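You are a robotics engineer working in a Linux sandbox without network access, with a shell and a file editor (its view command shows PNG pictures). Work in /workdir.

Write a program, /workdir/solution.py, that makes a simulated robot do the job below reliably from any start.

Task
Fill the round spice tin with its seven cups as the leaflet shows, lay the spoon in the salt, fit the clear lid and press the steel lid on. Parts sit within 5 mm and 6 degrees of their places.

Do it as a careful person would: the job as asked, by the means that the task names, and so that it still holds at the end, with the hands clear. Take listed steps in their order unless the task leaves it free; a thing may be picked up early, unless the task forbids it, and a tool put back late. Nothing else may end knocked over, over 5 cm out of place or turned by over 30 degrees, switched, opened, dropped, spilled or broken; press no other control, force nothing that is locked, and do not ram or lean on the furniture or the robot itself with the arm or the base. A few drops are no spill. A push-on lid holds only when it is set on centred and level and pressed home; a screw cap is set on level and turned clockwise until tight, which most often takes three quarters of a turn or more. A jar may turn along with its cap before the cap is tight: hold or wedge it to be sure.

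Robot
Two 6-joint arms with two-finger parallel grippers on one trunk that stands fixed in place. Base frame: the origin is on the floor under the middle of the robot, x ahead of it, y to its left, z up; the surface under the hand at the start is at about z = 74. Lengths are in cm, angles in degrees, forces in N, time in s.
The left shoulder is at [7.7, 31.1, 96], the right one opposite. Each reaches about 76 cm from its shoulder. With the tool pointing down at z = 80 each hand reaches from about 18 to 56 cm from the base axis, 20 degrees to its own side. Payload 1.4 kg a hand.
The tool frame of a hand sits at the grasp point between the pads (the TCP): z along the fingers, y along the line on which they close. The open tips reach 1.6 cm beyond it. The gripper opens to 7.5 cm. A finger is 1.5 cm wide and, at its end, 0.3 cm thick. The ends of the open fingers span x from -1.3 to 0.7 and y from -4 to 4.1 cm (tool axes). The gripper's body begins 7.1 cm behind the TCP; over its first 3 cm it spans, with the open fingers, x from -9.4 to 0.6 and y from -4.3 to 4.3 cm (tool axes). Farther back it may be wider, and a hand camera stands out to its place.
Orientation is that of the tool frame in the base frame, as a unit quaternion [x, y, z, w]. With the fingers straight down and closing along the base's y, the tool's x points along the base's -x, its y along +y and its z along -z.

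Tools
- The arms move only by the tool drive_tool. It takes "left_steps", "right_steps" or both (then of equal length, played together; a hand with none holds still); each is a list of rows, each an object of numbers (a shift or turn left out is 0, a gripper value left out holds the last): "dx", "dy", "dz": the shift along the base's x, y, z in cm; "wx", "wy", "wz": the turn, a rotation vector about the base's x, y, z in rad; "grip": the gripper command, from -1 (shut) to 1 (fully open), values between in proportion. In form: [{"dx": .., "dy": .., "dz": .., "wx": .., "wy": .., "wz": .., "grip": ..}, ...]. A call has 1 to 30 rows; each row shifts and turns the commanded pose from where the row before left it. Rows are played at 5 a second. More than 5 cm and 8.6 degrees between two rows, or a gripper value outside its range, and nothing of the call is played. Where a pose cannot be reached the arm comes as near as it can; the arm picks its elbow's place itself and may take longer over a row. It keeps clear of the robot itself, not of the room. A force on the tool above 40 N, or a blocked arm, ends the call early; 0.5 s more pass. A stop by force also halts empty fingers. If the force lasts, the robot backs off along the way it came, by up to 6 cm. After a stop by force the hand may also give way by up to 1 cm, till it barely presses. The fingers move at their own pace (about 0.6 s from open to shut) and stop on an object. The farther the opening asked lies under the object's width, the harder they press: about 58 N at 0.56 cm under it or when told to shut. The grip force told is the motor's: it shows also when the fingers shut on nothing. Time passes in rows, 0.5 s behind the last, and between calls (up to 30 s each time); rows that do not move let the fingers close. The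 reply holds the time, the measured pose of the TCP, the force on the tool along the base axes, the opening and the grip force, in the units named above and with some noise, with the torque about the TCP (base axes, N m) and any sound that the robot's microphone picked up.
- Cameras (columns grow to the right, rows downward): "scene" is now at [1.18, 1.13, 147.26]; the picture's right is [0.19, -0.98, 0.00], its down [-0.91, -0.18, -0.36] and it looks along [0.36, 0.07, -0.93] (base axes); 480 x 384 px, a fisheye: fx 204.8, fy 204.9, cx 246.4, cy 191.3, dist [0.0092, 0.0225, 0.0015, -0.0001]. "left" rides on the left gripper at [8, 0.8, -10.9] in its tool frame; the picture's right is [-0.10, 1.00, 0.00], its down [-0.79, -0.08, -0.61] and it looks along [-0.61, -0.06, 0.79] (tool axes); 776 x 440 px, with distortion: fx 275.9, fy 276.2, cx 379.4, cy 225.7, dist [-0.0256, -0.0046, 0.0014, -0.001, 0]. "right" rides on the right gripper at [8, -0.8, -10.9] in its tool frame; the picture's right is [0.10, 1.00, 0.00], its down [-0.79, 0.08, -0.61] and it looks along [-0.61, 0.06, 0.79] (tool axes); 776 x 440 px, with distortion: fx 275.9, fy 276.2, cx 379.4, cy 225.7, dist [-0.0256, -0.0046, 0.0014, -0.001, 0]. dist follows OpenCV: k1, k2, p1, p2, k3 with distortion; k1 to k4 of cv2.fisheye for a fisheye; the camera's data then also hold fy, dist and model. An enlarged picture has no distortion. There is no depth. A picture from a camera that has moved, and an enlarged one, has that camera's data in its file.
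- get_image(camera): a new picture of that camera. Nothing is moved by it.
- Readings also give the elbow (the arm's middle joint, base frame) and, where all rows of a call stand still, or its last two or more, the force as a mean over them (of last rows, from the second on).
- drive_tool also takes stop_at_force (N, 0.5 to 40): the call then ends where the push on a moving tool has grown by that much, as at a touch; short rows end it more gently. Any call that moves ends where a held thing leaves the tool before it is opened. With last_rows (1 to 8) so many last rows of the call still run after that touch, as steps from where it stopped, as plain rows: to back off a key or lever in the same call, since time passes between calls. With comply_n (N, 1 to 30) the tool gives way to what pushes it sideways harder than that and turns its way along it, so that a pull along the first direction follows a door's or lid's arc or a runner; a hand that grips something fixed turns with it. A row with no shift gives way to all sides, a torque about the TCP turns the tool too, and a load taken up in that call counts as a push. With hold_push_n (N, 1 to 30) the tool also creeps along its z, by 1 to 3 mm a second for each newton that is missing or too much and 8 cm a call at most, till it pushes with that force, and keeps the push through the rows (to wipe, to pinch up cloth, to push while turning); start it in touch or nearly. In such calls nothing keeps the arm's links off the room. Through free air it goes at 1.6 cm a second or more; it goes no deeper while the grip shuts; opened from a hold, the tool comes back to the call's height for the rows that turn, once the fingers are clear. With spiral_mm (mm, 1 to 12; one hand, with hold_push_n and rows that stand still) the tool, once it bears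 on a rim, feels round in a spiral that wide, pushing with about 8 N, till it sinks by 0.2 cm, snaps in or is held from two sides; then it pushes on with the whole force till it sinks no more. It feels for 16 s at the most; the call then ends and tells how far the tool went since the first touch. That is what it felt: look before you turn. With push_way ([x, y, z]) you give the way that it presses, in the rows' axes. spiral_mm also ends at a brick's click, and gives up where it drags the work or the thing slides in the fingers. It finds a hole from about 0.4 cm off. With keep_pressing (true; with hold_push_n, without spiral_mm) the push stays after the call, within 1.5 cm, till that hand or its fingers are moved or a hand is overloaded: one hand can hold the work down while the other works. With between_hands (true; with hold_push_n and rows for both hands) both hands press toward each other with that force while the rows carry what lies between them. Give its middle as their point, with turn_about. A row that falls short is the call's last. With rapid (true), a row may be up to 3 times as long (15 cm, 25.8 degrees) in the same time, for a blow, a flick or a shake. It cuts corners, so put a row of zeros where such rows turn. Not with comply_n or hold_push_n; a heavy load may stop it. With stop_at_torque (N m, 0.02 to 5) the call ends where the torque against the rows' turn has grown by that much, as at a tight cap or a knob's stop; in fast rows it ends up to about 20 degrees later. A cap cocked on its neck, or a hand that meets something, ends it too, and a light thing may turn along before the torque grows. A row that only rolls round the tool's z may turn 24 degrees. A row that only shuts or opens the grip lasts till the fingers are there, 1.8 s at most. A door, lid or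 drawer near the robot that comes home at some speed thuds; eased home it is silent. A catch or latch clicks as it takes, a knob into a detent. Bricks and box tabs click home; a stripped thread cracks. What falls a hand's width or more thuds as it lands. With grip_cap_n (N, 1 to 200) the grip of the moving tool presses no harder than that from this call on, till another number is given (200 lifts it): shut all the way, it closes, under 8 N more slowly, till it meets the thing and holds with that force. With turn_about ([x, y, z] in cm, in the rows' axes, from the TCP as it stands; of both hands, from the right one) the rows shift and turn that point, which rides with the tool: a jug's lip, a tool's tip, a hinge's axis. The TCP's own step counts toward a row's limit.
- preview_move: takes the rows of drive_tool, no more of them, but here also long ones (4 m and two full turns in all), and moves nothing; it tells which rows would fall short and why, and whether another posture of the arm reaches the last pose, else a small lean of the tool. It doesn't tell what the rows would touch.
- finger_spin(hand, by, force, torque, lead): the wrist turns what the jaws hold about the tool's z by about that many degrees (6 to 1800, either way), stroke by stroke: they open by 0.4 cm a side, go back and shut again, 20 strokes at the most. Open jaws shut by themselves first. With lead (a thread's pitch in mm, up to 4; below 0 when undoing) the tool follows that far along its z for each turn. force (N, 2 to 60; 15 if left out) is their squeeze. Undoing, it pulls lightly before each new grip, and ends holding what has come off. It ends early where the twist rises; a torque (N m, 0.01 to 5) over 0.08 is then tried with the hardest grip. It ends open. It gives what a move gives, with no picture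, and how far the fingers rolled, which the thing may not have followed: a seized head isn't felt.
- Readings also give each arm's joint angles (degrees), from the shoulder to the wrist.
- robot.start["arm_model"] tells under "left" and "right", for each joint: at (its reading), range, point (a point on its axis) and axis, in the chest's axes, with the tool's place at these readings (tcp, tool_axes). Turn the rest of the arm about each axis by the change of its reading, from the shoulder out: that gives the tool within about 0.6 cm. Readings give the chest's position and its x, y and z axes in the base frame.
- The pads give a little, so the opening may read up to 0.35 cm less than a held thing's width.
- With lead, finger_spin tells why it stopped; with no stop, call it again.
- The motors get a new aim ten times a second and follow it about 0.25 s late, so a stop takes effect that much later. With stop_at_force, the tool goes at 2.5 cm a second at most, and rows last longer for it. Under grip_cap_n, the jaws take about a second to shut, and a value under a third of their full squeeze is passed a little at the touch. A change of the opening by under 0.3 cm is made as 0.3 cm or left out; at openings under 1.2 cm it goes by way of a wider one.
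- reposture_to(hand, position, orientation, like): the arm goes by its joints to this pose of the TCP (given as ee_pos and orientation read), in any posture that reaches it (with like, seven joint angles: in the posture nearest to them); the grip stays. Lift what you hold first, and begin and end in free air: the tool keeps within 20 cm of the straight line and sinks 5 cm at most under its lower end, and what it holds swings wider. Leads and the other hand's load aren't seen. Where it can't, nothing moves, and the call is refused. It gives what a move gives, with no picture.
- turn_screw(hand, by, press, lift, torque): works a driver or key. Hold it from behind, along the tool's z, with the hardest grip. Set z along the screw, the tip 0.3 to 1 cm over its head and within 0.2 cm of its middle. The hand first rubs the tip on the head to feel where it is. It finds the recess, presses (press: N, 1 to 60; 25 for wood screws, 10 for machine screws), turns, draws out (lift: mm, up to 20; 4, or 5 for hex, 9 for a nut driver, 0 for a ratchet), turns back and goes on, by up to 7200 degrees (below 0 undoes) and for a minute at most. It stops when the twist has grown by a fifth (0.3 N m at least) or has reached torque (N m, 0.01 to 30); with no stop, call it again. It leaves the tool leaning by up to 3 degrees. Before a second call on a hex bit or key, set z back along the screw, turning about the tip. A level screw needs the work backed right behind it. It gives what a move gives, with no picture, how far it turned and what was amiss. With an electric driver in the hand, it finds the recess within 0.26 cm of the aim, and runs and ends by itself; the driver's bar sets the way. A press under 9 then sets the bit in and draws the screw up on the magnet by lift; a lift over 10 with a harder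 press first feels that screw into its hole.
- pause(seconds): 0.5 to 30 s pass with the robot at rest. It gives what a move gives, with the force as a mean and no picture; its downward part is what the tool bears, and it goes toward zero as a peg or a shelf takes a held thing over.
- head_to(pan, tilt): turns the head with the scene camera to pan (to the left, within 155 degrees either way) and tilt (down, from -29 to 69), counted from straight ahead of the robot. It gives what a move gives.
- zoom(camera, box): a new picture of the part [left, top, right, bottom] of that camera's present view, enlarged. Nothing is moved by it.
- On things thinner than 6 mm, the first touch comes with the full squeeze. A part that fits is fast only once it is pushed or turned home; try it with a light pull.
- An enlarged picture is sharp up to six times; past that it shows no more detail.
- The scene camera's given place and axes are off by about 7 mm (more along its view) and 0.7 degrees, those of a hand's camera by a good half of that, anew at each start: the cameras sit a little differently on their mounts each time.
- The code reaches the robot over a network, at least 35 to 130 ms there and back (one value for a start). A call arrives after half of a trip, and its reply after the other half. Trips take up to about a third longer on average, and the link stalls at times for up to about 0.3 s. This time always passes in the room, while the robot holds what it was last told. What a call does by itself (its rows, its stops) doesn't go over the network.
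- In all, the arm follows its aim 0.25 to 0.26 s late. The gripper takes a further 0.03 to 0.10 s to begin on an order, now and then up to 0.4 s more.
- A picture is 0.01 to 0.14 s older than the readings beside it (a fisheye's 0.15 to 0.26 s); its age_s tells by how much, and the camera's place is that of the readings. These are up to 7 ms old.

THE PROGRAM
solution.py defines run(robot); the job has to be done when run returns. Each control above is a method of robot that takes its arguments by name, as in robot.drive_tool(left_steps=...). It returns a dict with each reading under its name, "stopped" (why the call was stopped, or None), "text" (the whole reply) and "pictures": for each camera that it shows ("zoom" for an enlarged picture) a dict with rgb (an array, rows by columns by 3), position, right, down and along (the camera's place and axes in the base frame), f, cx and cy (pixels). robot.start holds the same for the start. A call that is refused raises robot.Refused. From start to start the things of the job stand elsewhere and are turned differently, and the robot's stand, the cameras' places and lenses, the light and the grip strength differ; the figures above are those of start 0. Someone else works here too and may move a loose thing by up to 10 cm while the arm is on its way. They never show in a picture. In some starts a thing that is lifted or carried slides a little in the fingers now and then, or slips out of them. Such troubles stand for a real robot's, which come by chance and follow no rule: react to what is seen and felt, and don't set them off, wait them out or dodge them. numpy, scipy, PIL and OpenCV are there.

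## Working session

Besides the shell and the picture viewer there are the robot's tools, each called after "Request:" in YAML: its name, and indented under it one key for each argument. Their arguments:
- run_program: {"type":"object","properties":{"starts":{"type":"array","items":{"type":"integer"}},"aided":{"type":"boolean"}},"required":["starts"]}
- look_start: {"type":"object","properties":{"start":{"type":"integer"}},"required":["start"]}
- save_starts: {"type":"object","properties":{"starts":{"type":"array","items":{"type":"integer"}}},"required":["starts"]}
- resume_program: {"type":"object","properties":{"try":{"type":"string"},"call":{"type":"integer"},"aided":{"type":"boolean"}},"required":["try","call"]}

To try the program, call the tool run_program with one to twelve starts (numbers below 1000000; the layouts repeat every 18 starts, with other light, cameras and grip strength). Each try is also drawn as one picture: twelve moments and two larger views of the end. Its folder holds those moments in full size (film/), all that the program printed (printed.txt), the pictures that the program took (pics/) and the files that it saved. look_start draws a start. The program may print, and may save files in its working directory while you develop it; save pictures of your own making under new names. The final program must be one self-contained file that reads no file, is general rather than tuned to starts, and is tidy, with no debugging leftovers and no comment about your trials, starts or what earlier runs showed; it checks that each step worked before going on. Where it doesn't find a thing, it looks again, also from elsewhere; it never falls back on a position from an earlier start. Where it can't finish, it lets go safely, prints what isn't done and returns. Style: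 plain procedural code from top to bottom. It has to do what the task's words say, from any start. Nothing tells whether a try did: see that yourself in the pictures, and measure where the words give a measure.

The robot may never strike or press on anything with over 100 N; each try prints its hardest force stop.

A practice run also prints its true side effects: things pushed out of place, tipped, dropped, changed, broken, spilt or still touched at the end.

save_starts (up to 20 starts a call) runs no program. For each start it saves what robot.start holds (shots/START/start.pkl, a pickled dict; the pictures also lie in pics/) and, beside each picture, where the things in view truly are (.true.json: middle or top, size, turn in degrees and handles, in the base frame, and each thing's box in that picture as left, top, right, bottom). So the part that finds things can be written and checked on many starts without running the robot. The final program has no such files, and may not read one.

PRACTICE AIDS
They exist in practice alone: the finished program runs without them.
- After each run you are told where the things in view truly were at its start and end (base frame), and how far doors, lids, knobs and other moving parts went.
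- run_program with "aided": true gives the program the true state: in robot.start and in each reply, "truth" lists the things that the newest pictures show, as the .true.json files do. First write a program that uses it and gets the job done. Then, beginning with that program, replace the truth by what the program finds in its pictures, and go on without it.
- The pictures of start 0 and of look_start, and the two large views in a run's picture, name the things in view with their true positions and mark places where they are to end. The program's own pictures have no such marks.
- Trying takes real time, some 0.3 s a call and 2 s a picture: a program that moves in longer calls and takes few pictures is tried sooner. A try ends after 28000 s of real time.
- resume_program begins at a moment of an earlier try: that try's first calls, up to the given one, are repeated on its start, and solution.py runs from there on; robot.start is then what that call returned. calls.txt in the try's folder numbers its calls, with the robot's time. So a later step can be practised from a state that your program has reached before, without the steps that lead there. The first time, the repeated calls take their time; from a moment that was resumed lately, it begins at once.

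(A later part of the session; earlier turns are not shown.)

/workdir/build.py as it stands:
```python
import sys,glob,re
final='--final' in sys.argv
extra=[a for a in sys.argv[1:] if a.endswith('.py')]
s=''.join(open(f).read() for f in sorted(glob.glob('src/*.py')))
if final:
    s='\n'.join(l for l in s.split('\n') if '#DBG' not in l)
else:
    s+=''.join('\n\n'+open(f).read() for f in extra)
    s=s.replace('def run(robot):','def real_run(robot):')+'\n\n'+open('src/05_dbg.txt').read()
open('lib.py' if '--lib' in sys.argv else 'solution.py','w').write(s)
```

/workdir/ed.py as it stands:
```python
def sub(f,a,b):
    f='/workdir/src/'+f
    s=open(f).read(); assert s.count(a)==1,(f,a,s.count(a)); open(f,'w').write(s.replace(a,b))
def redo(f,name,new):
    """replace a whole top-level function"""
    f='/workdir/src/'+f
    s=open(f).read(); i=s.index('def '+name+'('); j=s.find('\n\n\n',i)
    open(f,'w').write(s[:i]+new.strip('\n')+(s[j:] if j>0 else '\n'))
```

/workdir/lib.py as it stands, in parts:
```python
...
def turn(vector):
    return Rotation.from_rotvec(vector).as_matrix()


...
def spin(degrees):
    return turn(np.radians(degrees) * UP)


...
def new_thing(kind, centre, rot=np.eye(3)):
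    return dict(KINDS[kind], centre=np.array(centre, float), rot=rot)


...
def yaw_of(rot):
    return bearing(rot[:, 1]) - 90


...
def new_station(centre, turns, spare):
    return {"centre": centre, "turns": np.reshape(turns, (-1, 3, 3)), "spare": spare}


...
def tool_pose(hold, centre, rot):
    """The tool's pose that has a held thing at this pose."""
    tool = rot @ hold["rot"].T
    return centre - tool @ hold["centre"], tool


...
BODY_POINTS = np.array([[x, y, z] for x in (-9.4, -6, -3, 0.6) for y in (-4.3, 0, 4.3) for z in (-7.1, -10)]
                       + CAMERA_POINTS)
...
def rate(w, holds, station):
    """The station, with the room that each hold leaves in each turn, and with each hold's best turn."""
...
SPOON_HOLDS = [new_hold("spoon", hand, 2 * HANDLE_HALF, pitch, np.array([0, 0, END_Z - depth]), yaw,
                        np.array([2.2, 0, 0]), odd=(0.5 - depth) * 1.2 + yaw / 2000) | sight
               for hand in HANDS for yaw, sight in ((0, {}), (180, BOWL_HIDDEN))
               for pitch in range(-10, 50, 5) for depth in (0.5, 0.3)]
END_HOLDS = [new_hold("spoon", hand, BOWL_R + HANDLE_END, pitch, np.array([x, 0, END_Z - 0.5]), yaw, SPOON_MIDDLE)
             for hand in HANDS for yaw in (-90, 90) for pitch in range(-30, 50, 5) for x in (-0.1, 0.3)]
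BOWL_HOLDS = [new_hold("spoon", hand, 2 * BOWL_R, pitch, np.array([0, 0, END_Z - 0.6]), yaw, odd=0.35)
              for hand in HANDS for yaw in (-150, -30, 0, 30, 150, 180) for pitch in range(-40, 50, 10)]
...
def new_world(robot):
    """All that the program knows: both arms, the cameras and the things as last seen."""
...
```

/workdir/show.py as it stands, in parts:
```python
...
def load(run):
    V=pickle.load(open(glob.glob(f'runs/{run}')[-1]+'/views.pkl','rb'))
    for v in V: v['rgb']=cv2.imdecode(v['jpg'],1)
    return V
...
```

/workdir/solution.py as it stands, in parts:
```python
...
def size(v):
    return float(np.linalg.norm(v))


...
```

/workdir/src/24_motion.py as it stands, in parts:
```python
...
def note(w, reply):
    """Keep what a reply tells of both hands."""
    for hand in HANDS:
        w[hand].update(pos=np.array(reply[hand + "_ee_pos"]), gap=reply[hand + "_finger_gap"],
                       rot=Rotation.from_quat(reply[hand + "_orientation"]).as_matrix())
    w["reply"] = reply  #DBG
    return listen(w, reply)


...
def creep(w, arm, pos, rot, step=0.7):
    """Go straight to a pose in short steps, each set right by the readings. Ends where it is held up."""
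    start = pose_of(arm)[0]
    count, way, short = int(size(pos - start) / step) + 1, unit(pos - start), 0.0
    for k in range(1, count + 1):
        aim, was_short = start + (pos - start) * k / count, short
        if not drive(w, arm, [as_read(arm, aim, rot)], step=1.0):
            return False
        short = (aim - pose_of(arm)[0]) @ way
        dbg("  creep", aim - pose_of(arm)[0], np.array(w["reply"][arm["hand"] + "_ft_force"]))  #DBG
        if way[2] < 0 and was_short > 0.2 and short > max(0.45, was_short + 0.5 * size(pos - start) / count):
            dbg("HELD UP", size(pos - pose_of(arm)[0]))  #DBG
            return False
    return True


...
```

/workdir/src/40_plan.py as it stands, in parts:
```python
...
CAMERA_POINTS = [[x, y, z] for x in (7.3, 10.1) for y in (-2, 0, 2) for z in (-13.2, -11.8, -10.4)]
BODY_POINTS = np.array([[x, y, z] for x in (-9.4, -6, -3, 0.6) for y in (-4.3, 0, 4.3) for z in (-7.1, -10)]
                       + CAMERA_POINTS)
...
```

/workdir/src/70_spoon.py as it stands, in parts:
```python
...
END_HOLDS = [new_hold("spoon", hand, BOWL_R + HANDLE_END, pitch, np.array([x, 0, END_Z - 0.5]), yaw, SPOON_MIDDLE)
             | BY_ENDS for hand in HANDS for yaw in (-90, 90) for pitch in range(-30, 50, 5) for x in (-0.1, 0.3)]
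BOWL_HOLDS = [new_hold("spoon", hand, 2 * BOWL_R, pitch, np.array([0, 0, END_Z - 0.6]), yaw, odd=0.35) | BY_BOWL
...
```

```bash
cd /workdir; grep -v "creep\| go \|   reach\|standing" runs/054_start90042/log.txt | cut -c1-190 | head -120
```

```text
 850.6 v0   gap 7.50 7.36 0.10 [-0.3, -1.2, -1.0]
 853.8 v0   gap 7.50 7.51 0.10 [0.0, -0.5, 0.8]
 853.8 v1   cups [0.07 0.13 0.07 0.11 0.09 0.07 0.14] [2 5 0 4 1 3 6] [0.59 0.72 0.95 0.98 1.   0.97 0.69] [-0.04  0.06 -0.  ]
 853.8 v1   SURVEY [ 51.96 -23.62  80.8 ] 0.90 sal [ 0.02 -0.02] 0.59 fen [ 0.06 -0.08] 0.93 chi [0.09 0.03] 0.96 tur [ 0.   -0.01] 0.91 cum [-0.1  -0.07] 0.99 cor [-0.1   0.07] 0.86 mus [ 0
 853.8 v2   cups [0.06 0.14 0.07 0.1  0.1  0.07 0.13] [2 5 0 4 1 3 6] [0.62 0.73 0.96 0.98 1.   0.96 0.7 ] [-0.03  0.05  0.01]
 853.8 v2   flat? 0.33 [-0.76 -0.19 -0.02] -102.97
 853.8 v2   in salt? 0.4832472 [-1.32 -2.91  1.51] 25.92 18.75
 853.8 v2   SURVEY [ 51.9 -23.6  80.8] 0.92 sal [ 0.01 -0.01] 0.59 fen [ 0.05 -0.08] 0.93 chi [0.11 0.04] 0.95 tur [ 0.01 -0.  ] 0.91 cum [-0.1  -0.05] 0.98 cor [-0.1   0.08] 0.85 mus [ 0.04
 853.8 v2   study left 0.00 30.00
 891.6 v3   fingers left [0.04 0.   0.34] [0.55]
 891.6 v4      fix [-0.42  1.35 -0.  ] [0. 0. 0.] cover 0.74
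 891.6 v4   spoon [44.19 -7.02 74.66] yaw -1.72 pitch/roll [-4.41 55.94]
 891.6 v4   ==== little spice spoon right pitch -40 yaw -210 w 2.1 [0. 0. 1.] room 0.00 [43.05 -7.36 75.  ] -2 -> [50.09 -2.2  75.7 ] 0 STOP
 917.8 v4   gap 7.50 7.36 0.10 [0.3, 1.3, 0.3]
 926.9 v5   fingers right [ 0.23 -0.21 -0.27] [0.57]
 926.9 v6      fix [-0.43  0.73 -0.13] [ 1.36  1.56 -1.53] cover 0.83
 930.9 v6   gap 3.90 3.89 0.10 [0.3, 0.3, 0.7]
 935.6 v7      fix [-0.05  0.15 -0.09] [-1.51  0.34  1.03] cover 0.78
 935.6 v7   stage 3.50 0.18 est [43.   -7.27 78.28]
 935.6 v7      truth [43.45 -7.48 75.15] 54 -1.00 tin [51.7, -24.2, 77.4]
 938.1 v8      fix [-0.07 -0.01  0.04] [-0.63 -0.1   0.17] cover 0.92
 938.1 v8   stage 1.60 0.18 est [42.89 -7.39 76.37]
 938.1 v8      truth [43.45 -7.48 75.15] 54 -1.00 tin [51.7, -24.2, 77.4]
 940.4 v9      fix [-0.09  0.14 -0.03] [0.17 0.3  0.39] cover 0.82
 940.4 v9   stage 1.60 0.14 est [43.04 -7.2  76.61]
 940.4 v9      truth [43.45 -7.48 75.15] 54 -1.00 tin [51.7, -24.2, 77.4]
 944.4 v9   FELT -0.15 [-0.02 -0.84  1.  ] [-5.0, -2.3, 7.0]
 954.7 v9   STOPPED stopped in row 2 (right hand): the force on the tool passed its limit at 42 N (the readings are from after the stop); the commanded pose is now the measured one [-0.7, 0.
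 954.7 v9      truth [43.95 -7.64 75.05] 37 2.00 tin [51.7, -24.2, 77.4]
 963.8 v9      truth [43.95 -7.64 75.05] 37 2.00 tin [51.7, -24.2, 77.4]
 974.6 v9   gap 7.50 7.51 0.00 [0.8, -0.7, -0.8]
 974.6 v10  cups [0.05 0.15 0.08 0.11 0.1  0.07 0.14] [2 5 0 4 1 3 6] [0.62 0.73 0.96 0.98 1.   0.96 0.7 ] [-0.02  0.04  0.01]
 974.6 v10  flat? 0.26 [-0.76 -0.2  -0.02] -94.55
 974.6 v10  in salt? 0.4101098 [-1.58 -2.97  1.63] 14.49 26.80
 974.6 v10  SURVEY [ 51.92 -23.6   80.8 ] 0.90 sal [ 0.01 -0.03] 0.58 fen [ 0.06 -0.09] 0.92 chi [0.1  0.02] 0.95 tur [ 0.01 -0.02] 0.91 cum [-0.09 -0.07] 0.98 cor [-0.09  0.08] 0.83 mus [ 0
 974.6 v10  study left 0.00 30.00
 998.8 v11  fingers left [0.04 0.   0.34] [0.53]
 998.8 v12     fix [ 0.23  1.02 -0.06] [0. 0. 0.] cover 0.89
 998.8 v12  spoon [45.23 -7.39 74.65] yaw 3.57 pitch/roll [ 0.45 36.24]
 998.8 v12  ==== little spice spoon right pitch -15 yaw 90 w 4.4 [0.3  1.15 1.1 ] room 0.51 [44.09 -7.73 75.  ] 4 -> [ 37.1  -23.67  74.9 ] 175 STOP
1026.0 v12  gap 7.50 7.36 0.10 [-0.5, 1.3, 0.3]
1034.7 v13  fingers right [ 0.23 -0.21 -0.28] [0.56]
1034.7 v14     fix [0.48 0.12 0.13] [-0.42 -3.23 -0.42] cover 0.93
1037.4 v14  gap 6.20 6.29 0.00 [1.7, -0.2, 1.2]
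1041.1 v15     fix [ 0.2   0.11 -0.1 ] [-0.44  1.65  0.79] cover 0.82
1041.1 v15  stage 3.50 0.32 est [44.35 -7.7  78.29]
1041.1 v15     truth [43.97 -7.64 75.05] 37 2.00 tin [51.7, -24.2, 77.4]
1044.6 v16     fix [ 0.06 -0.07  0.01] [-0.84  0.04 -0.13] cover 0.84
1044.6 v16  stage 1.60 0.14 est [44.17 -7.84 76.5 ]
1044.6 v16     truth [43.97 -7.64 75.05] 37 2.00 tin [51.7, -24.2, 77.4]
1048.7 v16  FELT -0.08 [ 0.22 -0.92  1.  ] [-3.0, -1.5, 5.8]
1061.0 v16  gap 0 4.40 11.40 [1.5, 0.6, 2.3]
1061.0 v16     truth [44.17 -7.7  75.25] 37 0.00 tin [51.7, -24.2, 77.4]
1067.6 v16     truth [44.17 -7.6  79.55] 37 0.00 tin [51.7, -24.2, 77.4]
1067.6 v17     held [ 0.09  0.08 -0.14] [-2.75 -3.8   1.85] cover 0.87 4.40
1080.5 v17  ground [ 0.11  0.1  -0.1 ] time: 1080.5|left_ee_pos: [14.09, 52.18, 96.79]|left_orientation: [-0.571, 0.821, 0.003, 0.0]|left_ft_force: [1.2, 0.3, -0.2]|left_mean force: [0.59, 0
1080.5 v17     truth [ 37.46 -23.84  74.95] 1 173.00 tin [51.7, -24.2, 77.4]
1082.8 v17  gap 6.00 5.99 0.10 [-0.9, 0.4, 0.3]
1082.8 v17     truth [ 37.36 -23.84  74.85] 0 173.00 tin [51.7, -24.2, 77.4]
1093.2 v17     truth [ 37.36 -23.84  74.85] 0 173.00 tin [51.7, -24.2, 77.4]
1102.5 v17  gap 7.50 7.47 0.10 [0.5, 0.1, -0.1]
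1102.5 v18  cups [0.03 0.14 0.06 0.09 0.13 0.08 0.14] [1 5 0 4 2 3 6] [0.63 0.76 0.95 0.98 1.   0.97 0.69] [-0.01  0.05 -0.  ]
1102.5 v18  flat? 0.34 [-0.77 -0.14  0.  ] -103.88
1102.5 v18  in salt? 0.43632346 [-1.35 -2.94  1.51] 15.89 23.94
1102.5 v18  SURVEY [ 51.95 -23.62  80.8 ] 0.91 sal [ 0.02 -0.01] 0.59 fen [ 0.04 -0.07] 0.92 chi [0.11 0.03] 0.94 tur [0.01 0.01] 0.93 cum [-0.08 -0.06] 0.98 cor [-0.11  0.08] 0.90 mus [ 0.0
1102.5 v18  study right -180.00 30.00
1125.5 v19  fingers right [ 0.23 -0.21 -0.26] [0.54]
1125.5 v20     fix [ 0.45 -0.07 -0.09] [0. 0. 0.] cover 0.84
1125.5 v20  spoon [ 36.14 -23.72  74.4 ] yaw 173.40 pitch/roll [0. 0.]
1125.5 v20  ==== little spice spoon right pitch 0 yaw -180 w 0.8 [-2.2  0.   1.1] room 0.40 [ 37.28 -23.85  74.85] 173 -> [ 51.97 -22.49  77.35] -90 TIN
1130.8 v21  fingers right [ 0.22 -0.21 -0.26] [0.54]
1130.8 v22     fix [-0.05  0.    0.13] [ 0.51 -0.94 -0.37] cover 0.85
1136.1 v22  gap 2.60 2.59 0.10 [1.0, 0.3, 0.6]
1139.8 v23     fix [0.   0.03 0.09] [-0.36  0.31  0.33] cover 0.91
1139.8 v23  stage 3.50 0.05 est [ 37.26 -23.86  78.28]
1139.8 v23     truth [ 37.39 -23.86  74.85] 0 173.00 tin [51.7, -24.2, 77.4]
1142.3 v24     fix [ 0.04 -0.03 -0.01] [-0.38  0.2  -0.09] cover 0.89
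1142.3 v24  stage 1.60 0.14 est [ 37.16 -23.88  76.22]
1142.3 v24     truth [ 37.39 -23.86  74.85] 0 173.00 tin [51.7, -24.2, 77.4]
1146.3 v24  FELT 0.47 [-0.65  0.02  1.  ] [-2.3, -0.3, 4.9]
1154.3 v24  gap 0 0.67 43.80 [1.2, 0.4, -1.0]
1154.3 v24     truth [ 37.39 -24.06  74.95] 1 173.00 tin [51.7, -24.2, 77.4]
1161.0 v24     truth [ 37.39 -23.96  79.35] 1 173.00 tin [51.7, -24.2, 77.4]
1161.0 v25     held [-0.19 -0.02  0.11] [-0.   -2.52  0.  ] cover 0.81 0.67
1166.0 v26     fix [-0.    0.15  0.14] [ 0.26  0.08 -0.04] cover 0.73
1166.0 v27     held [-0.    0.01  0.01] [-0.    0.12  0.  ] cover 0.81 0.67
1166.0 v27  room now 0.29 short 0.15 -90.00
1172.5 v28     fix [-0.02 -0.11 -0.04] [-0.53 -0.69 -0.14] cover 0.66
1172.5 v29     held [-0.02 -0.    0.02] [-0.    0.15  0.  ] cover 0.69 0.67
1172.5 v29  stage 4.80 0.13 est [ 51.88 -22.19  81.91]
1172.5 v29     truth [ 51.95 -22.07  81.75] 1 -90.00 tin [51.7, -24.2, 77.4]
1175.2 v30     fix [ 0.02  0.15 -0.01] [0.13 0.02 0.24] cover 0.65
1175.2 v30  stage 2.40 0.10 est [ 51.93 -22.05  79.64]
1175.2 v30     truth [ 51.95 -21.97  79.45] 1 -90.00 tin [51.7, -24.2, 77.4]
1180.7 v31     fix [ 0.07 -0.05  0.02] [ 0.21  0.4  -0.14] cover 0.66
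1180.7 v31  stage 0.15 0.10 est [ 52.   -22.55  77.66]
1180.7 v31     truth [ 52.05 -22.37  77.45] 1 -90.00 tin [51.7, -24.2, 77.4]
1180.7 v31  down [ 0.05 -0.07  0.14] est [ 52.   -22.55  77.66]
1180.7 v31     truth [ 52.05 -22.37  77.45] 1 -90.00 tin [51.7, -24.2, 77.4]
1182.9 v31  gap 1.50 1.48 0.10 [-0.9, 0.1, 0.2]
1182.9 v31     truth [ 52.05 -22.37  77.35] 0 -90.00 tin [51.7, -24.2, 77.4]
1191.0 v31     truth [ 52.05 -22.47  77.35] 0 -90.00 tin [51.7, -24.2, 77.4]
1199.7 v31  gap 7.50 7.44 0.00 [0.1, -0.6, 0.1]
1199.7 v32  cups [0.14 0.13 0.07 0.08 0.08 0.07 0.15] [4 5 0 3 1 2 6] [0.65 0.74 0.95 0.97 1.   0.97 0.7 ] [-0.03  0.06  0.01]
1199.7 v32  flat? 0.76 [0.04 0.14 0.02] -91.63
1199.7 v32  SURVEY [ 51.94 -23.62  80.8 ] 0.93 sal [ 0.   -0.02] 0.62 fen [ 0.06 -0.08] 0.92 chi [0.11 0.03] 0.94 tur [ 0.02 -0.  ] 0.92 cum [-0.09 -0.05] 0.97 cor [-0.09  0.08] 0.84 mus [ 0
1199.7 v33  ==== clear inner lid right pitch 35 yaw 0 w 2.0 [0.34 0.   2.09] room 0.60 [ 50.77 -68.47  74.66] -40 -> [ 51.93 -23.61  78.7 ] 5 TIN
1210.1 v34     fix [ 0.08  0.17 -0.34] [ 1.03 -0.4  -0.01] cover 0.98
1213.2 v34  gap 5.00 4.96 0.00 [0.3, 0.0, 0.2]
1216.7 v35     fix [ 0.16  0.25 -0.  ] [0.02 0.19 0.  ] cover 0.90
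1216.7 v35  stage 3.50 0.27 est [ 50.86 -68.23  77.92]
1216.7 v35     truth [ 50.73 -68.51  74.85] 0 147.00 tin [51.7, -24.2, 77.4]
1220.2 v36     fix [-0.09 -0.06 -0.03] [ 0.04 -0.01 -0.  ] cover 0.85
1220.2 v36  stage 1.60 0.17 est [ 50.65 -68.46  75.92]
1220.2 v36     truth [ 50.73 -68.51  74.85] 0 147.00 tin [51.7, -24.2, 77.4]
1222.4 v37     fix [-0.01  0.   -0.04] [0.01 0.03 0.  ] cover 0.86
1222.4 v37  stage 1.60 0.12 est [ 50.84 -68.58  76.33]
1222.4 v37     truth [ 50.73 -68.51  74.85] 0 147.00 tin [51.7, -24.2, 77.4]
1228.5 v37  gap 0 2.07 43.50 [-1.6, 1.6, 0.4]
1228.5 v37     truth [ 50.73 -68.51  74.95] 0 147.00 tin [51.7, -24.2, 77.4]
```

```bash
cd /workdir; awk '$1>=940 && $1<=957' runs/054_start90042/log.txt | cut -c1-230; grep -h "spice spoon" runs/052_start90042/log.txt | cut -c1-200
```

```text
 940.4 v8   go 2 [-0.02  0.01  0.02] 0.03
 940.4 v9      fix [-0.09  0.14 -0.03] [0.17 0.3  0.39] cover 0.82
 940.4 v9      reach 0.01 23.92
 940.4 v9   stage 1.60 0.14 est [43.04 -7.2  76.61]
 940.4 v9      truth [43.45 -7.48 75.15] 54 -1.00 tin [51.7, -24.2, 77.4]
 944.4 v9   FELT -0.15 [-0.02 -0.84  1.  ] [-5.0, -2.3, 7.0]
 945.4 v9     creep [-0.02 -0.04  0.3 ] [-1.3 -1.6  0.3]
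 946.5 v9     creep [0.27 0.14 0.6 ] [ 0.  -0.6 -2.1]
 947.5 v9     creep [0.12 0.16 0.16] [ 0.5  0.2 -1.4]
 952.6 v9   go 4 [-0.13  0.09 -0.28] 0.19
 953.6 v9     creep [-0.08  0.03 -0.43] [-16.4  -7.4  19.7]
 954.7 v9   STOPPED stopped in row 2 (right hand): the force on the tool passed its limit at 42 N (the readings are from after the stop); the commanded pose is now the measured one [-0.7, 0.2, 0.2]
 954.7 v9      truth [43.95 -7.64 75.05] 37 2.00 tin [51.7, -24.2, 77.4]
 955.7 v9     creep [0.21 0.   0.22] [-1.2 -0.2 -2.9]
 956.7 v9     creep [ 0.1  -0.16 -0.04] [ 0.8  0.7 -0.9]
 895.7 v138 ==== little spice spoon right pitch -30 yaw 90 w 4.4 [0.3  1.15 1.1 ] room 0.00 [42.95 -7.39 75.  ] -2 -> [ 37.15 -23.68  74.9 ] 175 STOP
1004.8 v145 ==== little spice spoon right pitch -5 yaw -180 w 0.8 [-2.19  0.    0.91] room 0.46 [ 37.02 -23.56  74.85] 176 -> [ 51.96 -22.34  77.35] -90 TIN
1079.9 v150 ==== little spice spoon right pitch 10 yaw -180 w 0.8 [-2.17  0.    1.48] room 0.27 [ 37.05 -23.57  74.85] 176 -> [ 51.98 -22.34  77.35] -90 TIN
```

```bash
cd /workdir; cat > /tmp/f.py <<'E'
import glob,re,numpy as np
rows=[]
for f in sorted(glob.glob('runs/04[0-9]*/log.txt')+glob.glob('runs/05*/log.txt')+glob.glob('runs/03[4-9]*/log.txt')):
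    L=open(f).read().split('\n')
    for i,l in enumerate(L):
        m=re.search(r'creep \[([^]]*)\] \[([^]]*)\]',l)
        if m:
            e=np.array(m.group(1).split(),float);F=np.array(m.group(2).split(),float)
            rows.append((np.linalg.norm(F),F[2],f,i,l.strip(),L[i+1].strip()[:110]))
a=np.array([r[0] for r in rows]); print(len(a),np.percentile(a,[50,90,99,99.9]))
for r in sorted(rows,key=lambda r:-r[0])[:40]: print('%.0f'%r[0],r[2][5:-8],r[4],'|',r[5])
E
python3 /tmp/f.py
```

```text
17368 [ 1.64012195  5.40925133 11.31473817 13.94637979]
27 054_start90042 953.6 v9     creep [-0.08  0.03 -0.43] [-16.4  -7.4  19.7] | 954.7 v9   STOPPED stopped in row 2 (right hand): the force on the tool passed its limit at 42 N (the readings
18 040_start90026 514.5 v93    creep [-0.1   0.27 -1.3 ] [-12.9  12.   -2.9] | 514.5 v94     fix [-0.49  0.73 -0.85] [1.81 0.91 0.54] cover 0.64
16 040_start90023 741.0 v116   creep [ 0.08 -0.15  0.49] [  9.1 -13.3  -1.6] | 742.2 v116   creep [ 0.06 -0.03  0.25] [ 2.8 -3.7 -0.9]
15 040_start90023 716.2 v111   creep [-0.06  0.05 -0.07] [-14.5   4.4   2.3] | 716.2 v111 stage 1.60 0.08 est [74.25 12.6  79.68]
15 034_start80 710.3 v137   creep [-0.27  0.25 -0.51] [  8.9 -12.3  -1.2] | 711.5 v137   creep [ 0.08 -0.07 -0.09] [-0.2  1.8 -0.9]
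15 040_start90023 712.1 v109   creep [ 0.    0.21 -0.01] [14.2 -3.4 -1.6] | 712.1 v110    fix [ 0.47 -0.12 -0.1 ] [-0.06 -0.12 -0.  ] cover 0.88
15 046_start90032 195.0 v30    creep [-0.37 -0.08 -0.64] [11.9  8.5 -1.2] | 195.9 v30    creep [ 0.04 -0.24 -0.61] [ 6.   5.4 -0.7]
15 038_start90014 141.4 v20    creep [-0.15 -0.19 -0.43] [11.   9.6 -1.1] | 142.4 v20    creep [ 0.    0.09 -0.01] [ 2.   2.5 -1.2]
15 034_start80 405.5 v81    creep [-0.02  0.24 -0.51] [ 10.3 -10.3  -0.2] | 406.5 v81    creep [-0.09 -0.08  0.06] [ 5.6 -7.3 -1. ]
15 046_start90033 931.5 v159   creep [ 0.09 -0.13  0.35] [-9.2 11.2  1.1] | 931.5 v160    fix [-0.06 -0.01  0.07] [ 0.11 -0.12 -0.31] cover 0.62
14 045_start90023 551.2 v9     creep [0.06 0.02 0.03] [-13.9   3.1   2.2] | 551.2 v9      reach 0.01 17.25
14 040_start90023 752.9 v126   creep [ 0.02  0.16 -0.24] [  8.6 -11.3  -2.4] | 754.1 v126   creep [-0.07 -0.11  0.19] [ 3.9 -5.4 -0.4]
14 034_start87 1304.3 v181   creep [0.03 0.09 0.12] [12.3 -6.5 -3.1] | 1305.3 v181   creep [-0.09 -0.15  0.29] [ 0.7  0.2 -1.7]
14 046_start90037 487.8 v76    creep [-0.12  0.17 -0.42] [13.2 -4.9 -2. ] | 488.9 v76    creep [-0.07  0.   -0.27] [-0.2 -0.5 -0.4]
14 034_start87 687.0 v102   creep [0.02 0.05 0.  ] [14.  -0.4 -2. ] | 688.2 v102   creep [-0.03 -0.03 -0.08] [ 0.2  0.  -1.1]
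14 046_start90033 149.0 v26    creep [0.08 0.11 0.19] [13.5 -3.5 -2. ] | 150.4 v26    creep [-0.14 -0.2  -0.46] [ 5.5 -2.  -0.5]
14 045_start90023 563.2 v9     creep [-0.38 -0.14 -0.51] [13.1 -3.9 -3.4] | 564.2 v9     creep [0.26 0.08 0.65] [-0.7  1.4 -0.5]
14 046_start90037 407.8 v66    creep [-0.04  0.02 -0.31] [13.2 -4.4 -1.1] | 408.7 v66    creep [0.19 0.07 0.39] [-2.3  0.2 -0.1]
14 040_start90026 292.9 v57    creep [-0.12 -0.07 -0.12] [  9.2 -10.3  -1.8] | 293.9 v57    creep [0.2  0.1  0.07] [-0.7  1.  -1.5]
14 047_start90043 328.9 v46    creep [0.05 0.23 0.25] [-13.2   4.2   1.4] | 328.9 v47     fix [-0.01 -0.11  0.02] [-0.16 -0.07 -0.  ] cover 0.96
14 045_start90023 550.2 v9     creep [ 0.04 -0.09  0.25] [-13.4   3.3   1.7] | 551.2 v9     creep [0.06 0.02 0.03] [-13.9   3.1   2.2]
14 040_start90026 458.8 v86    creep [-0.28 -0.04 -0.21] [  8.8 -10.7   0.4] | 471.1 v86  gap 7.50 7.47 0.00 [0.5, 1.3, 0.7]
14 050_start90037 1287.8 v6     creep [-0.22 -0.07 -0.49] [11.8 -7.  -1.7] | 1289.0 v6     creep [-0.05  0.28 -0.66] [ 0.8  0.8 -0.8]
14 046_start90040 321.2 v57    creep [ 0.09  0.05 -0.1 ] [  9.3 -10.1  -0.4] | 321.2 v58     fix [ 0.16  0.29 -0.  ] [0.08 0.57 0.  ] cover 0.75
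14 047_start90037 1218.3 v175   creep [ 0.04  0.17 -0.25] [11.3 -7.8 -0.1] | 1219.5 v175   creep [-0.02 -0.08  0.08] [-3.4  1.1  0. ]
14 040_start90026 545.3 v108   creep [ 0.17 -0.02  0.64] [-9.  10.3 -0.2] | 546.2 v108   creep [-0.02 -0.09  0.2 ] [ 6.6 -6.8 -0.9]
14 046_start90038 509.3 v99    creep [ 0.19 -0.09  0.44] [-11.8   6.8   0.7] | 510.3 v99    creep [-0.04 -0.   -0.17] [-2.6  1.9  0. ]
14 046_start90031 763.4 v118   creep [-0.08 -0.14 -0.58] [11.   7.8 -1.8] | 763.4 v119    held [-0.1  -0.01 -0.08] [ 0.33 -0.22 -0.  ] cover 0.95 5.28
13 040_start90023 679.0 v107   creep [-0.01  0.18 -0.7 ] [13.  -3.4 -1.2] | 690.8 v107 gap 7.50 7.46 0.00 [0.6, 0.8, 0.8]
13 046_start90037 609.6 v91    creep [-0.05 -0.09 -0.19] [12.9 -3.3 -1.9] | 610.7 v91    creep [ 0.01  0.12 -0.12] [ 1.2 -0.5 -1.3]
13 040_start90026 438.4 v82    creep [0.17 0.04 0.12] [-8.2 10.6 -0.7] | 438.4 v83     fix [0.02 0.02 0.04] [ 0.   -0.16 -0.08] cover 0.73
13 034_start80 86.8 v20    creep [ 0.15  0.12 -0.24] [10.  -8.8 -1.4] | 88.1 v20    creep [ 0.03  0.02 -0.08] [-0.1 -0.5 -0.1]
13 047_start90037 636.9 v101   creep [ 0.03 -0.1   0.02] [12.7 -4.  -0.8] | 638.1 v101   creep [0.04 0.1  0.06] [-0.6  0.5 -0.9]
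13 038_start90014 443.1 v74    creep [0.12 0.02 0.37] [-13.3  -0.1  -0.3] | 444.3 v74    creep [-0.01 -0.07  0.19] [-0.9 -0.6  1.5]
13 034_start80 692.6 v133   creep [0.28 0.04 0.26] [-8.  10.6 -0.1] | 693.6 v133   creep [-0.07  0.02  0.14] [ 0.8 -1.2  0.8]
13 046_start90041 671.4 v118   creep [ 0.12 -0.05  0.51] [12.9 -2.8 -0.9] | 672.5 v118   creep [-0.07  0.08  0.15] [ 2.3 -1.  -0.6]
13 047_start90049 433.3 v72    creep [ 0.07 -0.01  0.27] [-12.2  -5.   -0.9] | 433.3 v73     fix [0.05 0.27 0.03] [0.7  0.01 0.21] cover 0.75
13 046_start90032 1044.5 v163   creep [0.14 0.15 0.28] [-11.9  -5.7  -0.7] | 1044.5 v164    fix [ 0.12 -0.08  0.06] [0.59 0.05 0.35] cover 0.65
13 038_start90015 1029.9 v168   creep [-0.23 -0.02 -0.24] [  8.1 -10.4  -0.1] | 1041.7 v168 gap 7.50 7.39 0.00 [0.6, 0.9, 0.3]
13 052_start90042 257.4 v43    creep [ 0.01  0.05 -0.23] [12.7 -2.8 -2.1] | 257.4 v44     held [-0.24 -0.   -0.08] [ 0.21 -0.29 -0.  ] cover 0.80 5.33
```

```bash
cd /workdir; sed -i 's/key=lambda r:-r\[0\])\[:40\]/key=lambda r:-r[1])[:25]/; s/a=np.array(\[r\[0\]/a=np.array([r[1]/' /tmp/f.py; python3 /tmp/f.py | cut -c1-190
```

```text
17368 [-0.4     1.      2.1     3.7633]
27 054_start90042 953.6 v9     creep [-0.08  0.03 -0.43] [-16.4  -7.4  19.7] | 954.7 v9   STOPPED stopped in row 2 (right hand): the force on the tool passed its limit at 42 N (the readings
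11 050_start90037 1516.1 v40    creep [-0.11 -0.03 -1.04] [-0.9 -0.6 11. ] | 1516.1 v40  HELD UP 1.05
8 046_start90031 1576.1 v230   creep [ 0.1   0.09 -0.8 ] [-2.3 -1.4  7.5] | 1576.1 v230 HELD UP 0.81
6 034_start86 982.5 v159   creep [-0.01  0.11  0.34] [-0.8 -0.1  6.4] | 983.5 v159   creep [0.04 0.05 0.61] [-0.9 -2.3  0.7]
9 046_start90031 1447.5 v208   creep [-0.01 -0.16 -0.76] [-5.7 -3.2  6.3] | 1447.5 v208 HELD UP 1.24
6 050_start90037 1517.3 v40    creep [0.   0.07 0.52] [-1.3  0.4  5.9] | 1518.4 v40    creep [0.11 0.09 1.19] [-7.6 -2.4  1.9]
6 050_start90037 1515.0 v40    creep [-0.05 -0.08 -0.63] [-3.6 -1.7  5.1] | 1516.1 v40    creep [-0.11 -0.03 -1.04] [-0.9 -0.6 11. ]
5 047_start90023 1374.2 v202   creep [-0.18  0.01 -0.55] [-1.   0.9  4.7] | 1374.2 v202 HELD UP 0.58
5 047_start90037 1156.3 v173   creep [-0.07 -0.01 -0.61] [1.  0.5 4.7] | 1156.3 v173 HELD UP 0.61
5 054_start90042 1049.7 v16    creep [0.02 0.04 0.28] [-0.2 -0.4  4.6] | 1050.7 v16    creep [-0.01 -0.04  0.57] [ 0.2 -0.1  0.4]
4 040_start90023 394.7 v59    creep [0.18 0.17 0.49] [-0.7  0.4  4.4] | 394.7 v60     fix [0.01 0.02 0.02] [ 0.06 -0.08 -0.  ] cover 1.00
5 047_start90043 1182.2 v179   creep [ 0.04 -0.01 -0.75] [-1.5  1.2  4.4] | 1182.2 v179 HELD UP 1.21
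4 046_start90031 1606.4 v236   creep [-0.05  0.08 -0.48] [ 0.3 -0.3  4.3] | 1607.4 v236   creep [ 0.13  0.08 -0.09] [-1.  -0.7  2. ]
4 052_start90042 932.4 v142   creep [ 0.   -0.03  0.33] [1.1 0.1 4.3] | 933.4 v142   creep [0.11 0.08 0.62] [-1.1 -0.3 -0.1]
4 034_start76 1122.6 v178   creep [ 0.15  0.04 -0.42] [0.2 1.  4.1] | 1122.6 v179 lid seen 0.71 tin 0.33 [-0.04  0.4  -0.  ]
6 046_start90031 1575.1 v230   creep [ 0.13 -0.03 -0.38] [-4.  -2.2  4.1] | 1576.1 v230   creep [ 0.1   0.09 -0.8 ] [-2.3 -1.4  7.5]
4 050_start90037 1514.0 v40    creep [-0.08 -0.05 -0.49] [-0.9 -1.1  4.1] | 1515.0 v40    creep [-0.05 -0.08 -0.63] [-3.6 -1.7  5.1]
4 054_start90042 1058.2 v16    creep [ 0.1   0.11 -0.19] [1.2 0.7 3.8] | 1061.0 v16  gap 0 4.40 11.40 [1.5, 0.6, 2.3]
4 046_start90039 733.1 v139   creep [0.   0.01 0.3 ] [ 0.3 -1.   3.7] | 734.1 v139   creep [ 0.13 -0.04  0.62] [ 1.1 -0.6 -1.3]
5 038_start90013 993.5 v158   creep [-0.06 -0.03  0.25] [ 2.1 -2.4  3.6] | 994.4 v158   creep [ 0.02 -0.01  0.55] [ 1.8 -1.5  0.7]
4 040_start90026 140.5 v26    creep [-0.02 -0.04 -0.03] [ 1.2 -1.6  3.6] | 141.5 v26    creep [0.14 0.09 0.29] [-0.6  0.   0.1]
4 046_start90038 476.0 v88    creep [0.02 0.09 0.12] [-0.4 -0.1  3.6] | 476.0 v89     fix [ 0.03  0.1  -0.03] [-0.03  0.11  0.  ] cover 1.00
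6 047_start90049 1086.3 v174   creep [-0.04  0.    0.3 ] [-3.6  2.4  3.5] | 1087.5 v174   creep [0.   0.1  0.55] [0.4 0.1 0.3]
3 038_start90014 895.4 v143   creep [0.04 0.01 0.02] [0.6 0.4 3.4] | 896.4 v143   creep [ 0.02 -0.02  0.1 ] [ 0.5 -0.2  0.2]
4 046_start90031 1446.5 v208   creep [-0.09  0.02 -0.38] [-2.6  0.5  3.4] | 1447.5 v208   creep [-0.01 -0.16 -0.76] [-5.7 -3.2  6.3]
```

```bash
cd /workdir; python3 - <<'E'
from ed import *
sub('24_motion.py','''        w[hand].update(pos=np.array(reply[hand + "_ee_pos"]), gap=reply[hand + "_finger_gap"],
                       rot=Rotation.from_quat(reply[hand + "_orientation"]).as_matrix())''','''        w[hand].update(pos=np.array(reply[hand + "_ee_pos"]), gap=reply[hand + "_finger_gap"],
                       rot=Rotation.from_quat(reply[hand + "_orientation"]).as_matrix(),
                       push=reply[hand + "_ft_force"][2])''')
sub('24_motion.py','''        if way[2] < 0 and was_short > 0.2 and short > max(0.45, was_short + 0.5 * size(pos - start) / count):
''','''        lagging = was_short > 0.2 and short > max(0.45, was_short + 0.5 * size(pos - start) / count)
        if way[2] < 0 and (lagging or arm["push"] > 9):
''')
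E
python3 build.py; grep -n "ft_force" solution.py | head -3
```

```text
482:                       push=reply[hand + "_ft_force"][2])
491:        dbg("STOPPED", reply["stopped"], reply[arm["hand"] + "_ft_force"])  #DBG
560:        dbg("  creep", aim - pose_of(arm)[0], np.array(w["reply"][arm["hand"] + "_ft_force"]))  #DBG
```

Request:
resume_program:
  try: "051_start90042"
  call: 653
  aided: true

```text
start 90042: the program ran to its end; ended at 1486 s after 389 calls; force stops 1, the hardest at 40 N; side effects: none; picture: runs/055_start90042/film.png
truly, at the start (base frame, cm): round spice tin middle [51.7, -24.2, 77.4], turned -88.0 degrees; salt cup middle [50.0, -2.5, 76.8], turned -90.0 degrees; turmeric cup middle [41.0, 6.5, 76.8], turned -90.0 degrees; chilli cup middle [68.3, 16.8, 76.0], turned -66.0 degrees; fennel cup middle [59.0, -2.5, 76.8], turned -90.0 degrees; mustard cup middle [58.5, 4.7, 76.8], turned -100.0 degrees; coriander cup middle [51.9, 12.9, 76.8], turned -103.0 degrees; cumin cup middle [68.9, 7.4, 76.0], turned 161.0 degrees; little spice spoon middle [44.4, -8.1, 74.7], turned -1.0 degrees; clear inner lid middle [50.5, -69.1, 75.5], turned 147.0 degrees; spice tin lid middle [56.0, -46.8, 76.1], turned 178.0 degrees; square beech board middle [50.0, 6.5, 74.4], turned -90.0 degrees; grey drying mat middle [52.6, -58.9, 74.2], turned -94.0 degrees
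truly, at the end (base frame, cm): round spice tin middle [51.7, -24.2, 77.4], turned -88.0 degrees; spice tin lid middle [51.7, -24.2, 81.4], turned -152.0 degrees
A move was cut short: stopped in row 2 (right hand): the force on the tool passed its limit at 40 N (the readings are from after the stop); the commanded pose is now the measured one
Done.
```

```bash
cd /workdir; grep -v "   reach\|standing" runs/055_start90042/log.txt | cut -c1-200 | awk '$1>=889 && $1<=965'; grep "====\|STOPPED\|HELD UP\|FALLB" runs/055_start90042/log.txt | cut -c1-170
```

```text
 898.0 v3   fingers left [0.05 0.   0.33] [0.49]
 898.0 v4      fix [ 0.19  1.49 -0.04] [0. 0. 0.] cover 0.75
 898.0 v4   spoon [44.58 -6.89 74.83] yaw -0.79 pitch/roll [-3.7  56.77]
 898.0 v4   ==== little spice spoon right pitch -40 yaw -210 w 2.1 [0. 0. 1.] room 0.00 [43.44 -7.25 75.15] -1 -> [50.15 -2.18 75.7 ] 0 STOP
 928.6 v4   gap 7.50 7.36 0.10 [-0.8, 0.1, -0.7]
 937.6 v5   fingers right [ 0.24 -0.22 -0.26] [0.57]
 937.6 v6      fix [-0.04  0.8   0.06] [2.65 1.67 0.01] cover 0.79
 941.8 v6   gap 3.90 3.89 0.00 [-0.3, -0.2, -0.4]
 941.8 v6   go 0 [-0.15 -0.45  0.  ] 0.48
 943.0 v6     creep [-0.03 -0.   -0.14] [-0.8 -0.6  1.2]
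 944.2 v6     creep [-0.08  0.04  0.02] [-0.5 -0.5  2.2]
 945.4 v6     creep [0.09 0.14 0.14] [-2.  -1.4  3.1]
 945.4 v7      fix [-0.13  0.36 -0.07] [-0.41 -0.99  0.36] cover 0.80
 945.4 v7   stage 3.50 0.35 est [43.22 -7.   78.51]
 945.4 v7      truth [43.5  -7.5  75.15] 54 -1.00 tin [51.7, -24.2, 77.4]
 946.7 v7   go 1 [0.06 0.06 0.06] 0.09
 947.9 v7     creep [-0.    0.01  0.18] [-1.4 -0.4  1. ]
 949.0 v7     creep [0.05 0.04 0.08] [-1.4  0.9  0.6]
 949.0 v8      fix [-0.02  0.14 -0.04] [-0.89 -0.48 -0.04] cover 0.82
 949.0 v8   stage 1.60 0.15 est [43.42 -7.11 76.68]
 949.0 v8      truth [43.5  -7.5  75.15] 54 -1.00 tin [51.7, -24.2, 77.4]
 953.0 v8   FELT -0.04 [-0.04 -0.83  1.  ] [-2.9, -1.8, 6.4]
 954.0 v8     creep [-0.03 -0.01  0.28] [-0.6 -0.4 -1.7]
 955.1 v8     creep [ 0.01 -0.1  -0.02] [ 0.  -0.3 -0.6]
 956.1 v8     creep [0.08 0.07 0.11] [ 1.4  0.9 -1. ]
 961.2 v8   go 4 [-0.02  0.01 -0.19] 0.08
 962.2 v8     creep [-0.02  0.   -0.36] [-12.5  -6.   17.1]
 962.2 v8   HELD UP 0.76
 962.2 v8      truth [43.7  -7.46 75.15] 57 -3.00 tin [51.7, -24.2, 77.4]
 963.2 v8     creep [0.   0.   0.41] [-7.5 -3.6  7.7]
 964.3 v8     creep [0.13 0.06 0.81] [-2.8 -1.8 -0.6]
 898.0 v4   ==== little spice spoon right pitch -40 yaw -210 w 2.1 [0. 0. 1.] room 0.00 [43.44 -7.25 75.15] -1 -> [50.15 -2.18 75.7 ] 0 STOP
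 962.2 v8   HELD UP 0.76
1008.1 v11  ==== little spice spoon right pitch -40 yaw -210 w 2.1 [0. 0. 1.] room 0.00 [43.6 -7.2 75. ] -2 -> [50.1  -2.16 75.7 ] -5 STOP
1065.1 v15  STOPPED stopped in row 2 (right hand): the force on the tool passed its limit at 40 N (the readings are from after the stop); the commanded pose is now the me
1067.5 v15  HELD UP 0.94
1113.6 v18  ==== little spice spoon right pitch -30 yaw 90 w 4.4 [0.3  1.15 1.1 ] room 0.00 [43.63 -7.37 75.  ] -1 -> [ 37.11 -23.71  74.9 ] 175 STOP
1236.9 v26  ==== little spice spoon right pitch 0 yaw -180 w 0.8 [-2.2  0.   1.1] room 0.40 [ 37.17 -23.79  74.85] 175 -> [ 51.96 -22.49  77.35] -90 TIN
1320.2 v40  ==== clear inner lid right pitch 35 yaw 0 w 2.0 [0.34 0.   2.09] room 0.60 [ 50.72 -68.4   74.74] -40 -> [ 51.95 -23.6   78.7 ] 35 TIN
1397.2 v54  ==== spice tin lid right pitch 20 yaw 0 w 2.0 [0.22 0.   2.21] room 0.60 [ 56.16 -46.07  75.84] -20 -> [ 52.02 -23.66  81.25] 10 TIN
1447.2 v62  HELD UP 0.67
```

```bash
cd /workdir; python3 build.py --lib; cat > /tmp/g.py <<'E'
import sys; sys.path.insert(0,'/workdir')
from lib import *
import pickle,glob
st=pickle.load(open(sorted(glob.glob('/workdir/shots/*/start.pkl'))[0],'rb'))
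class R: start=st
w=new_world(R)
w["tin"]=new_thing("tin",[51.93,-23.6,80.8]); w["board"]=new_thing("board",[50.2,7.1,74.8],spin(0)); w["cups"]={}
rot=spin(-1)@turn([np.radians(56.8),0,0])
start=new_station(np.array([43.44,-7.25,75.15]),rot,1.8)
for nm,H in (("S",SPOON_HOLDS),("E",END_HOLDS),("B",BOWL_HOLDS)):
    r=rate(w,H,start)["room"]
    for k in np.argsort(-r)[:4]:
        h=H[k]; pos,R_=tool_pose(h,start["centre"],rot)
        print(nm,h["hand"],"%.2f"%r[k],"pitch %.0f yaw %.0f"%(np.degrees(np.arcsin(-h["rot"][0,2])),yaw_of(h["rot"].T)),"z",R_[:,2].round(2),"x",R_[:,0].round(2), "body z",(pos+BODY_POINTS@R_.T)[:,2].min().round(1))
E
python3 /tmp/g.py; python3 build.py
```

```text
S right -2.92 pitch 45 yaw 0 z [ 0.72  0.58 -0.39] x [-0.7   0.6  -0.39] body z 74.1
S right -2.99 pitch 45 yaw 0 z [ 0.72  0.58 -0.39] x [-0.7   0.6  -0.39] body z 74.0
S right -3.22 pitch 40 yaw 0 z [ 0.65  0.63 -0.42] x [-0.76  0.55 -0.35] body z 74.8
S right -3.30 pitch 40 yaw 0 z [ 0.65  0.63 -0.42] x [-0.76  0.55 -0.35] body z 74.7
E right -0.60 pitch -30 yaw 90 z [ 0.01  0.45 -0.89] x [-0.02 -0.89 -0.45] body z 81.0
E right -0.78 pitch -30 yaw 90 z [ 0.01  0.45 -0.89] x [-0.02 -0.89 -0.45] body z 80.8
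E right -0.97 pitch 45 yaw -90 z [ 0.    0.2  -0.98] x [0.02 0.98 0.2 ] body z 81.3
E right -1.35 pitch 45 yaw -90 z [ 0.    0.2  -0.98] x [0.02 0.98 0.2 ] body z 81.2
B right -0.52 pitch -40 yaw -210 z [ 0.56  0.46 -0.69] x [ 0.65 -0.76  0.03] body z 77.3
B right -0.58 pitch 40 yaw -30 z [ 0.56  0.46 -0.69] x [-0.65  0.76 -0.03] body z 77.6
B right -1.00 pitch -30 yaw -210 z [ 0.44  0.58 -0.68] x [ 0.74 -0.67 -0.09] body z 77.5
B right -1.75 pitch 30 yaw -30 z [ 0.44  0.58 -0.68] x [-0.74  0.67  0.09] body z 76.7
```

```bash
cd /workdir; python3 - <<'E'
from ed import *
sub('40_plan.py','''for z in (-7.1, -10)]''','''for z in (-7.1, -10, -13)]''')
sub('70_spoon.py','''for pitch in range(-30, 50, 5) for x in (-0.1, 0.3)]''','''for pitch in range(-50, 60, 5) for x in (-0.1, 0.3)]''')
E
python3 build.py --lib; python3 /tmp/g.py;  python3 build.py
```

```text
S right -2.92 pitch 45 yaw 0 z [ 0.72  0.58 -0.39] x [-0.7   0.6  -0.39] body z 74.1
S right -2.99 pitch 45 yaw 0 z [ 0.72  0.58 -0.39] x [-0.7   0.6  -0.39] body z 74.0
S right -3.22 pitch 40 yaw 0 z [ 0.65  0.63 -0.42] x [-0.76  0.55 -0.35] body z 74.8
S right -3.30 pitch 40 yaw 0 z [ 0.65  0.63 -0.42] x [-0.76  0.55 -0.35] body z 74.7
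E right 0.47 pitch -40 yaw 90 z [ 0.01  0.29 -0.96] x [-0.02 -0.96 -0.29] body z 82.8
E right 0.44 pitch -35 yaw 90 z [ 0.01  0.37 -0.93] x [-0.02 -0.93 -0.37] body z 82.0
E right 0.42 pitch -35 yaw 90 z [ 0.01  0.37 -0.93] x [-0.02 -0.93 -0.37] body z 82.2
E right 0.40 pitch -45 yaw 90 z [ 0.    0.2  -0.98] x [-0.02 -0.98 -0.2 ] body z 83.0
B right -0.52 pitch -40 yaw -210 z [ 0.56  0.46 -0.69] x [ 0.65 -0.76  0.03] body z 77.3
B right -0.58 pitch 40 yaw -30 z [ 0.56  0.46 -0.69] x [-0.65  0.76 -0.03] body z 77.6
B right -1.00 pitch -30 yaw -210 z [ 0.44  0.58 -0.68] x [ 0.74 -0.67 -0.09] body z 77.5
B right -1.75 pitch 30 yaw -30 z [ 0.44  0.58 -0.68] x [-0.74  0.67  0.09] body z 76.7
```

Request:
resume_program:
  try: "051_start90042"
  call: 653
  aided: true

```text
start 90042: the program ran to its end; ended at 1258 s after 274 calls; force stops 0; side effects: none; picture: runs/056_start90042/film.png
truly, at the start (base frame, cm): round spice tin middle [51.7, -24.2, 77.4], turned -88.0 degrees; salt cup middle [50.0, -2.5, 76.8], turned -90.0 degrees; turmeric cup middle [41.0, 6.5, 76.8], turned -90.0 degrees; chilli cup middle [68.3, 16.8, 76.0], turned -66.0 degrees; fennel cup middle [59.0, -2.5, 76.8], turned -90.0 degrees; mustard cup middle [58.5, 4.7, 76.8], turned -100.0 degrees; coriander cup middle [51.9, 12.9, 76.8], turned -103.0 degrees; cumin cup middle [68.9, 7.4, 76.0], turned 161.0 degrees; little spice spoon middle [44.4, -8.1, 74.7], turned -1.0 degrees; clear inner lid middle [50.5, -69.1, 75.5], turned 147.0 degrees; spice tin lid middle [56.0, -46.8, 76.1], turned 178.0 degrees; square beech board middle [50.0, 6.5, 74.4], turned -90.0 degrees; grey drying mat middle [52.6, -58.9, 74.2], turned -94.0 degrees
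truly, at the end (base frame, cm): round spice tin middle [51.7, -24.2, 77.4], turned -88.0 degrees; spice tin lid middle [51.7, -24.2, 81.4], turned -151.0 degrees
Done.
```

```bash
cd /workdir; python3 build.py --final; cp solution.py old/final_v4.py; rm -rf old/src_v14; cp -r src old/src_v14; wc -l solution.py; awk 'length>120' solution.py; grep -n -i "dbg\|truth\|trial\|pickle\|open(" solution.py; grep -n "^import\|^from" solution.py; python3 -m pyflakes solution.py 2>&1 | head; python3 -c "import solution"
```

```text
1669 solution.py
6:import cv2
7:import numpy as np
8:from scipy.optimize import linear_sum_assignment
9:from scipy.spatial.transform import Rotation
python3.13: No module named pyflakes
```

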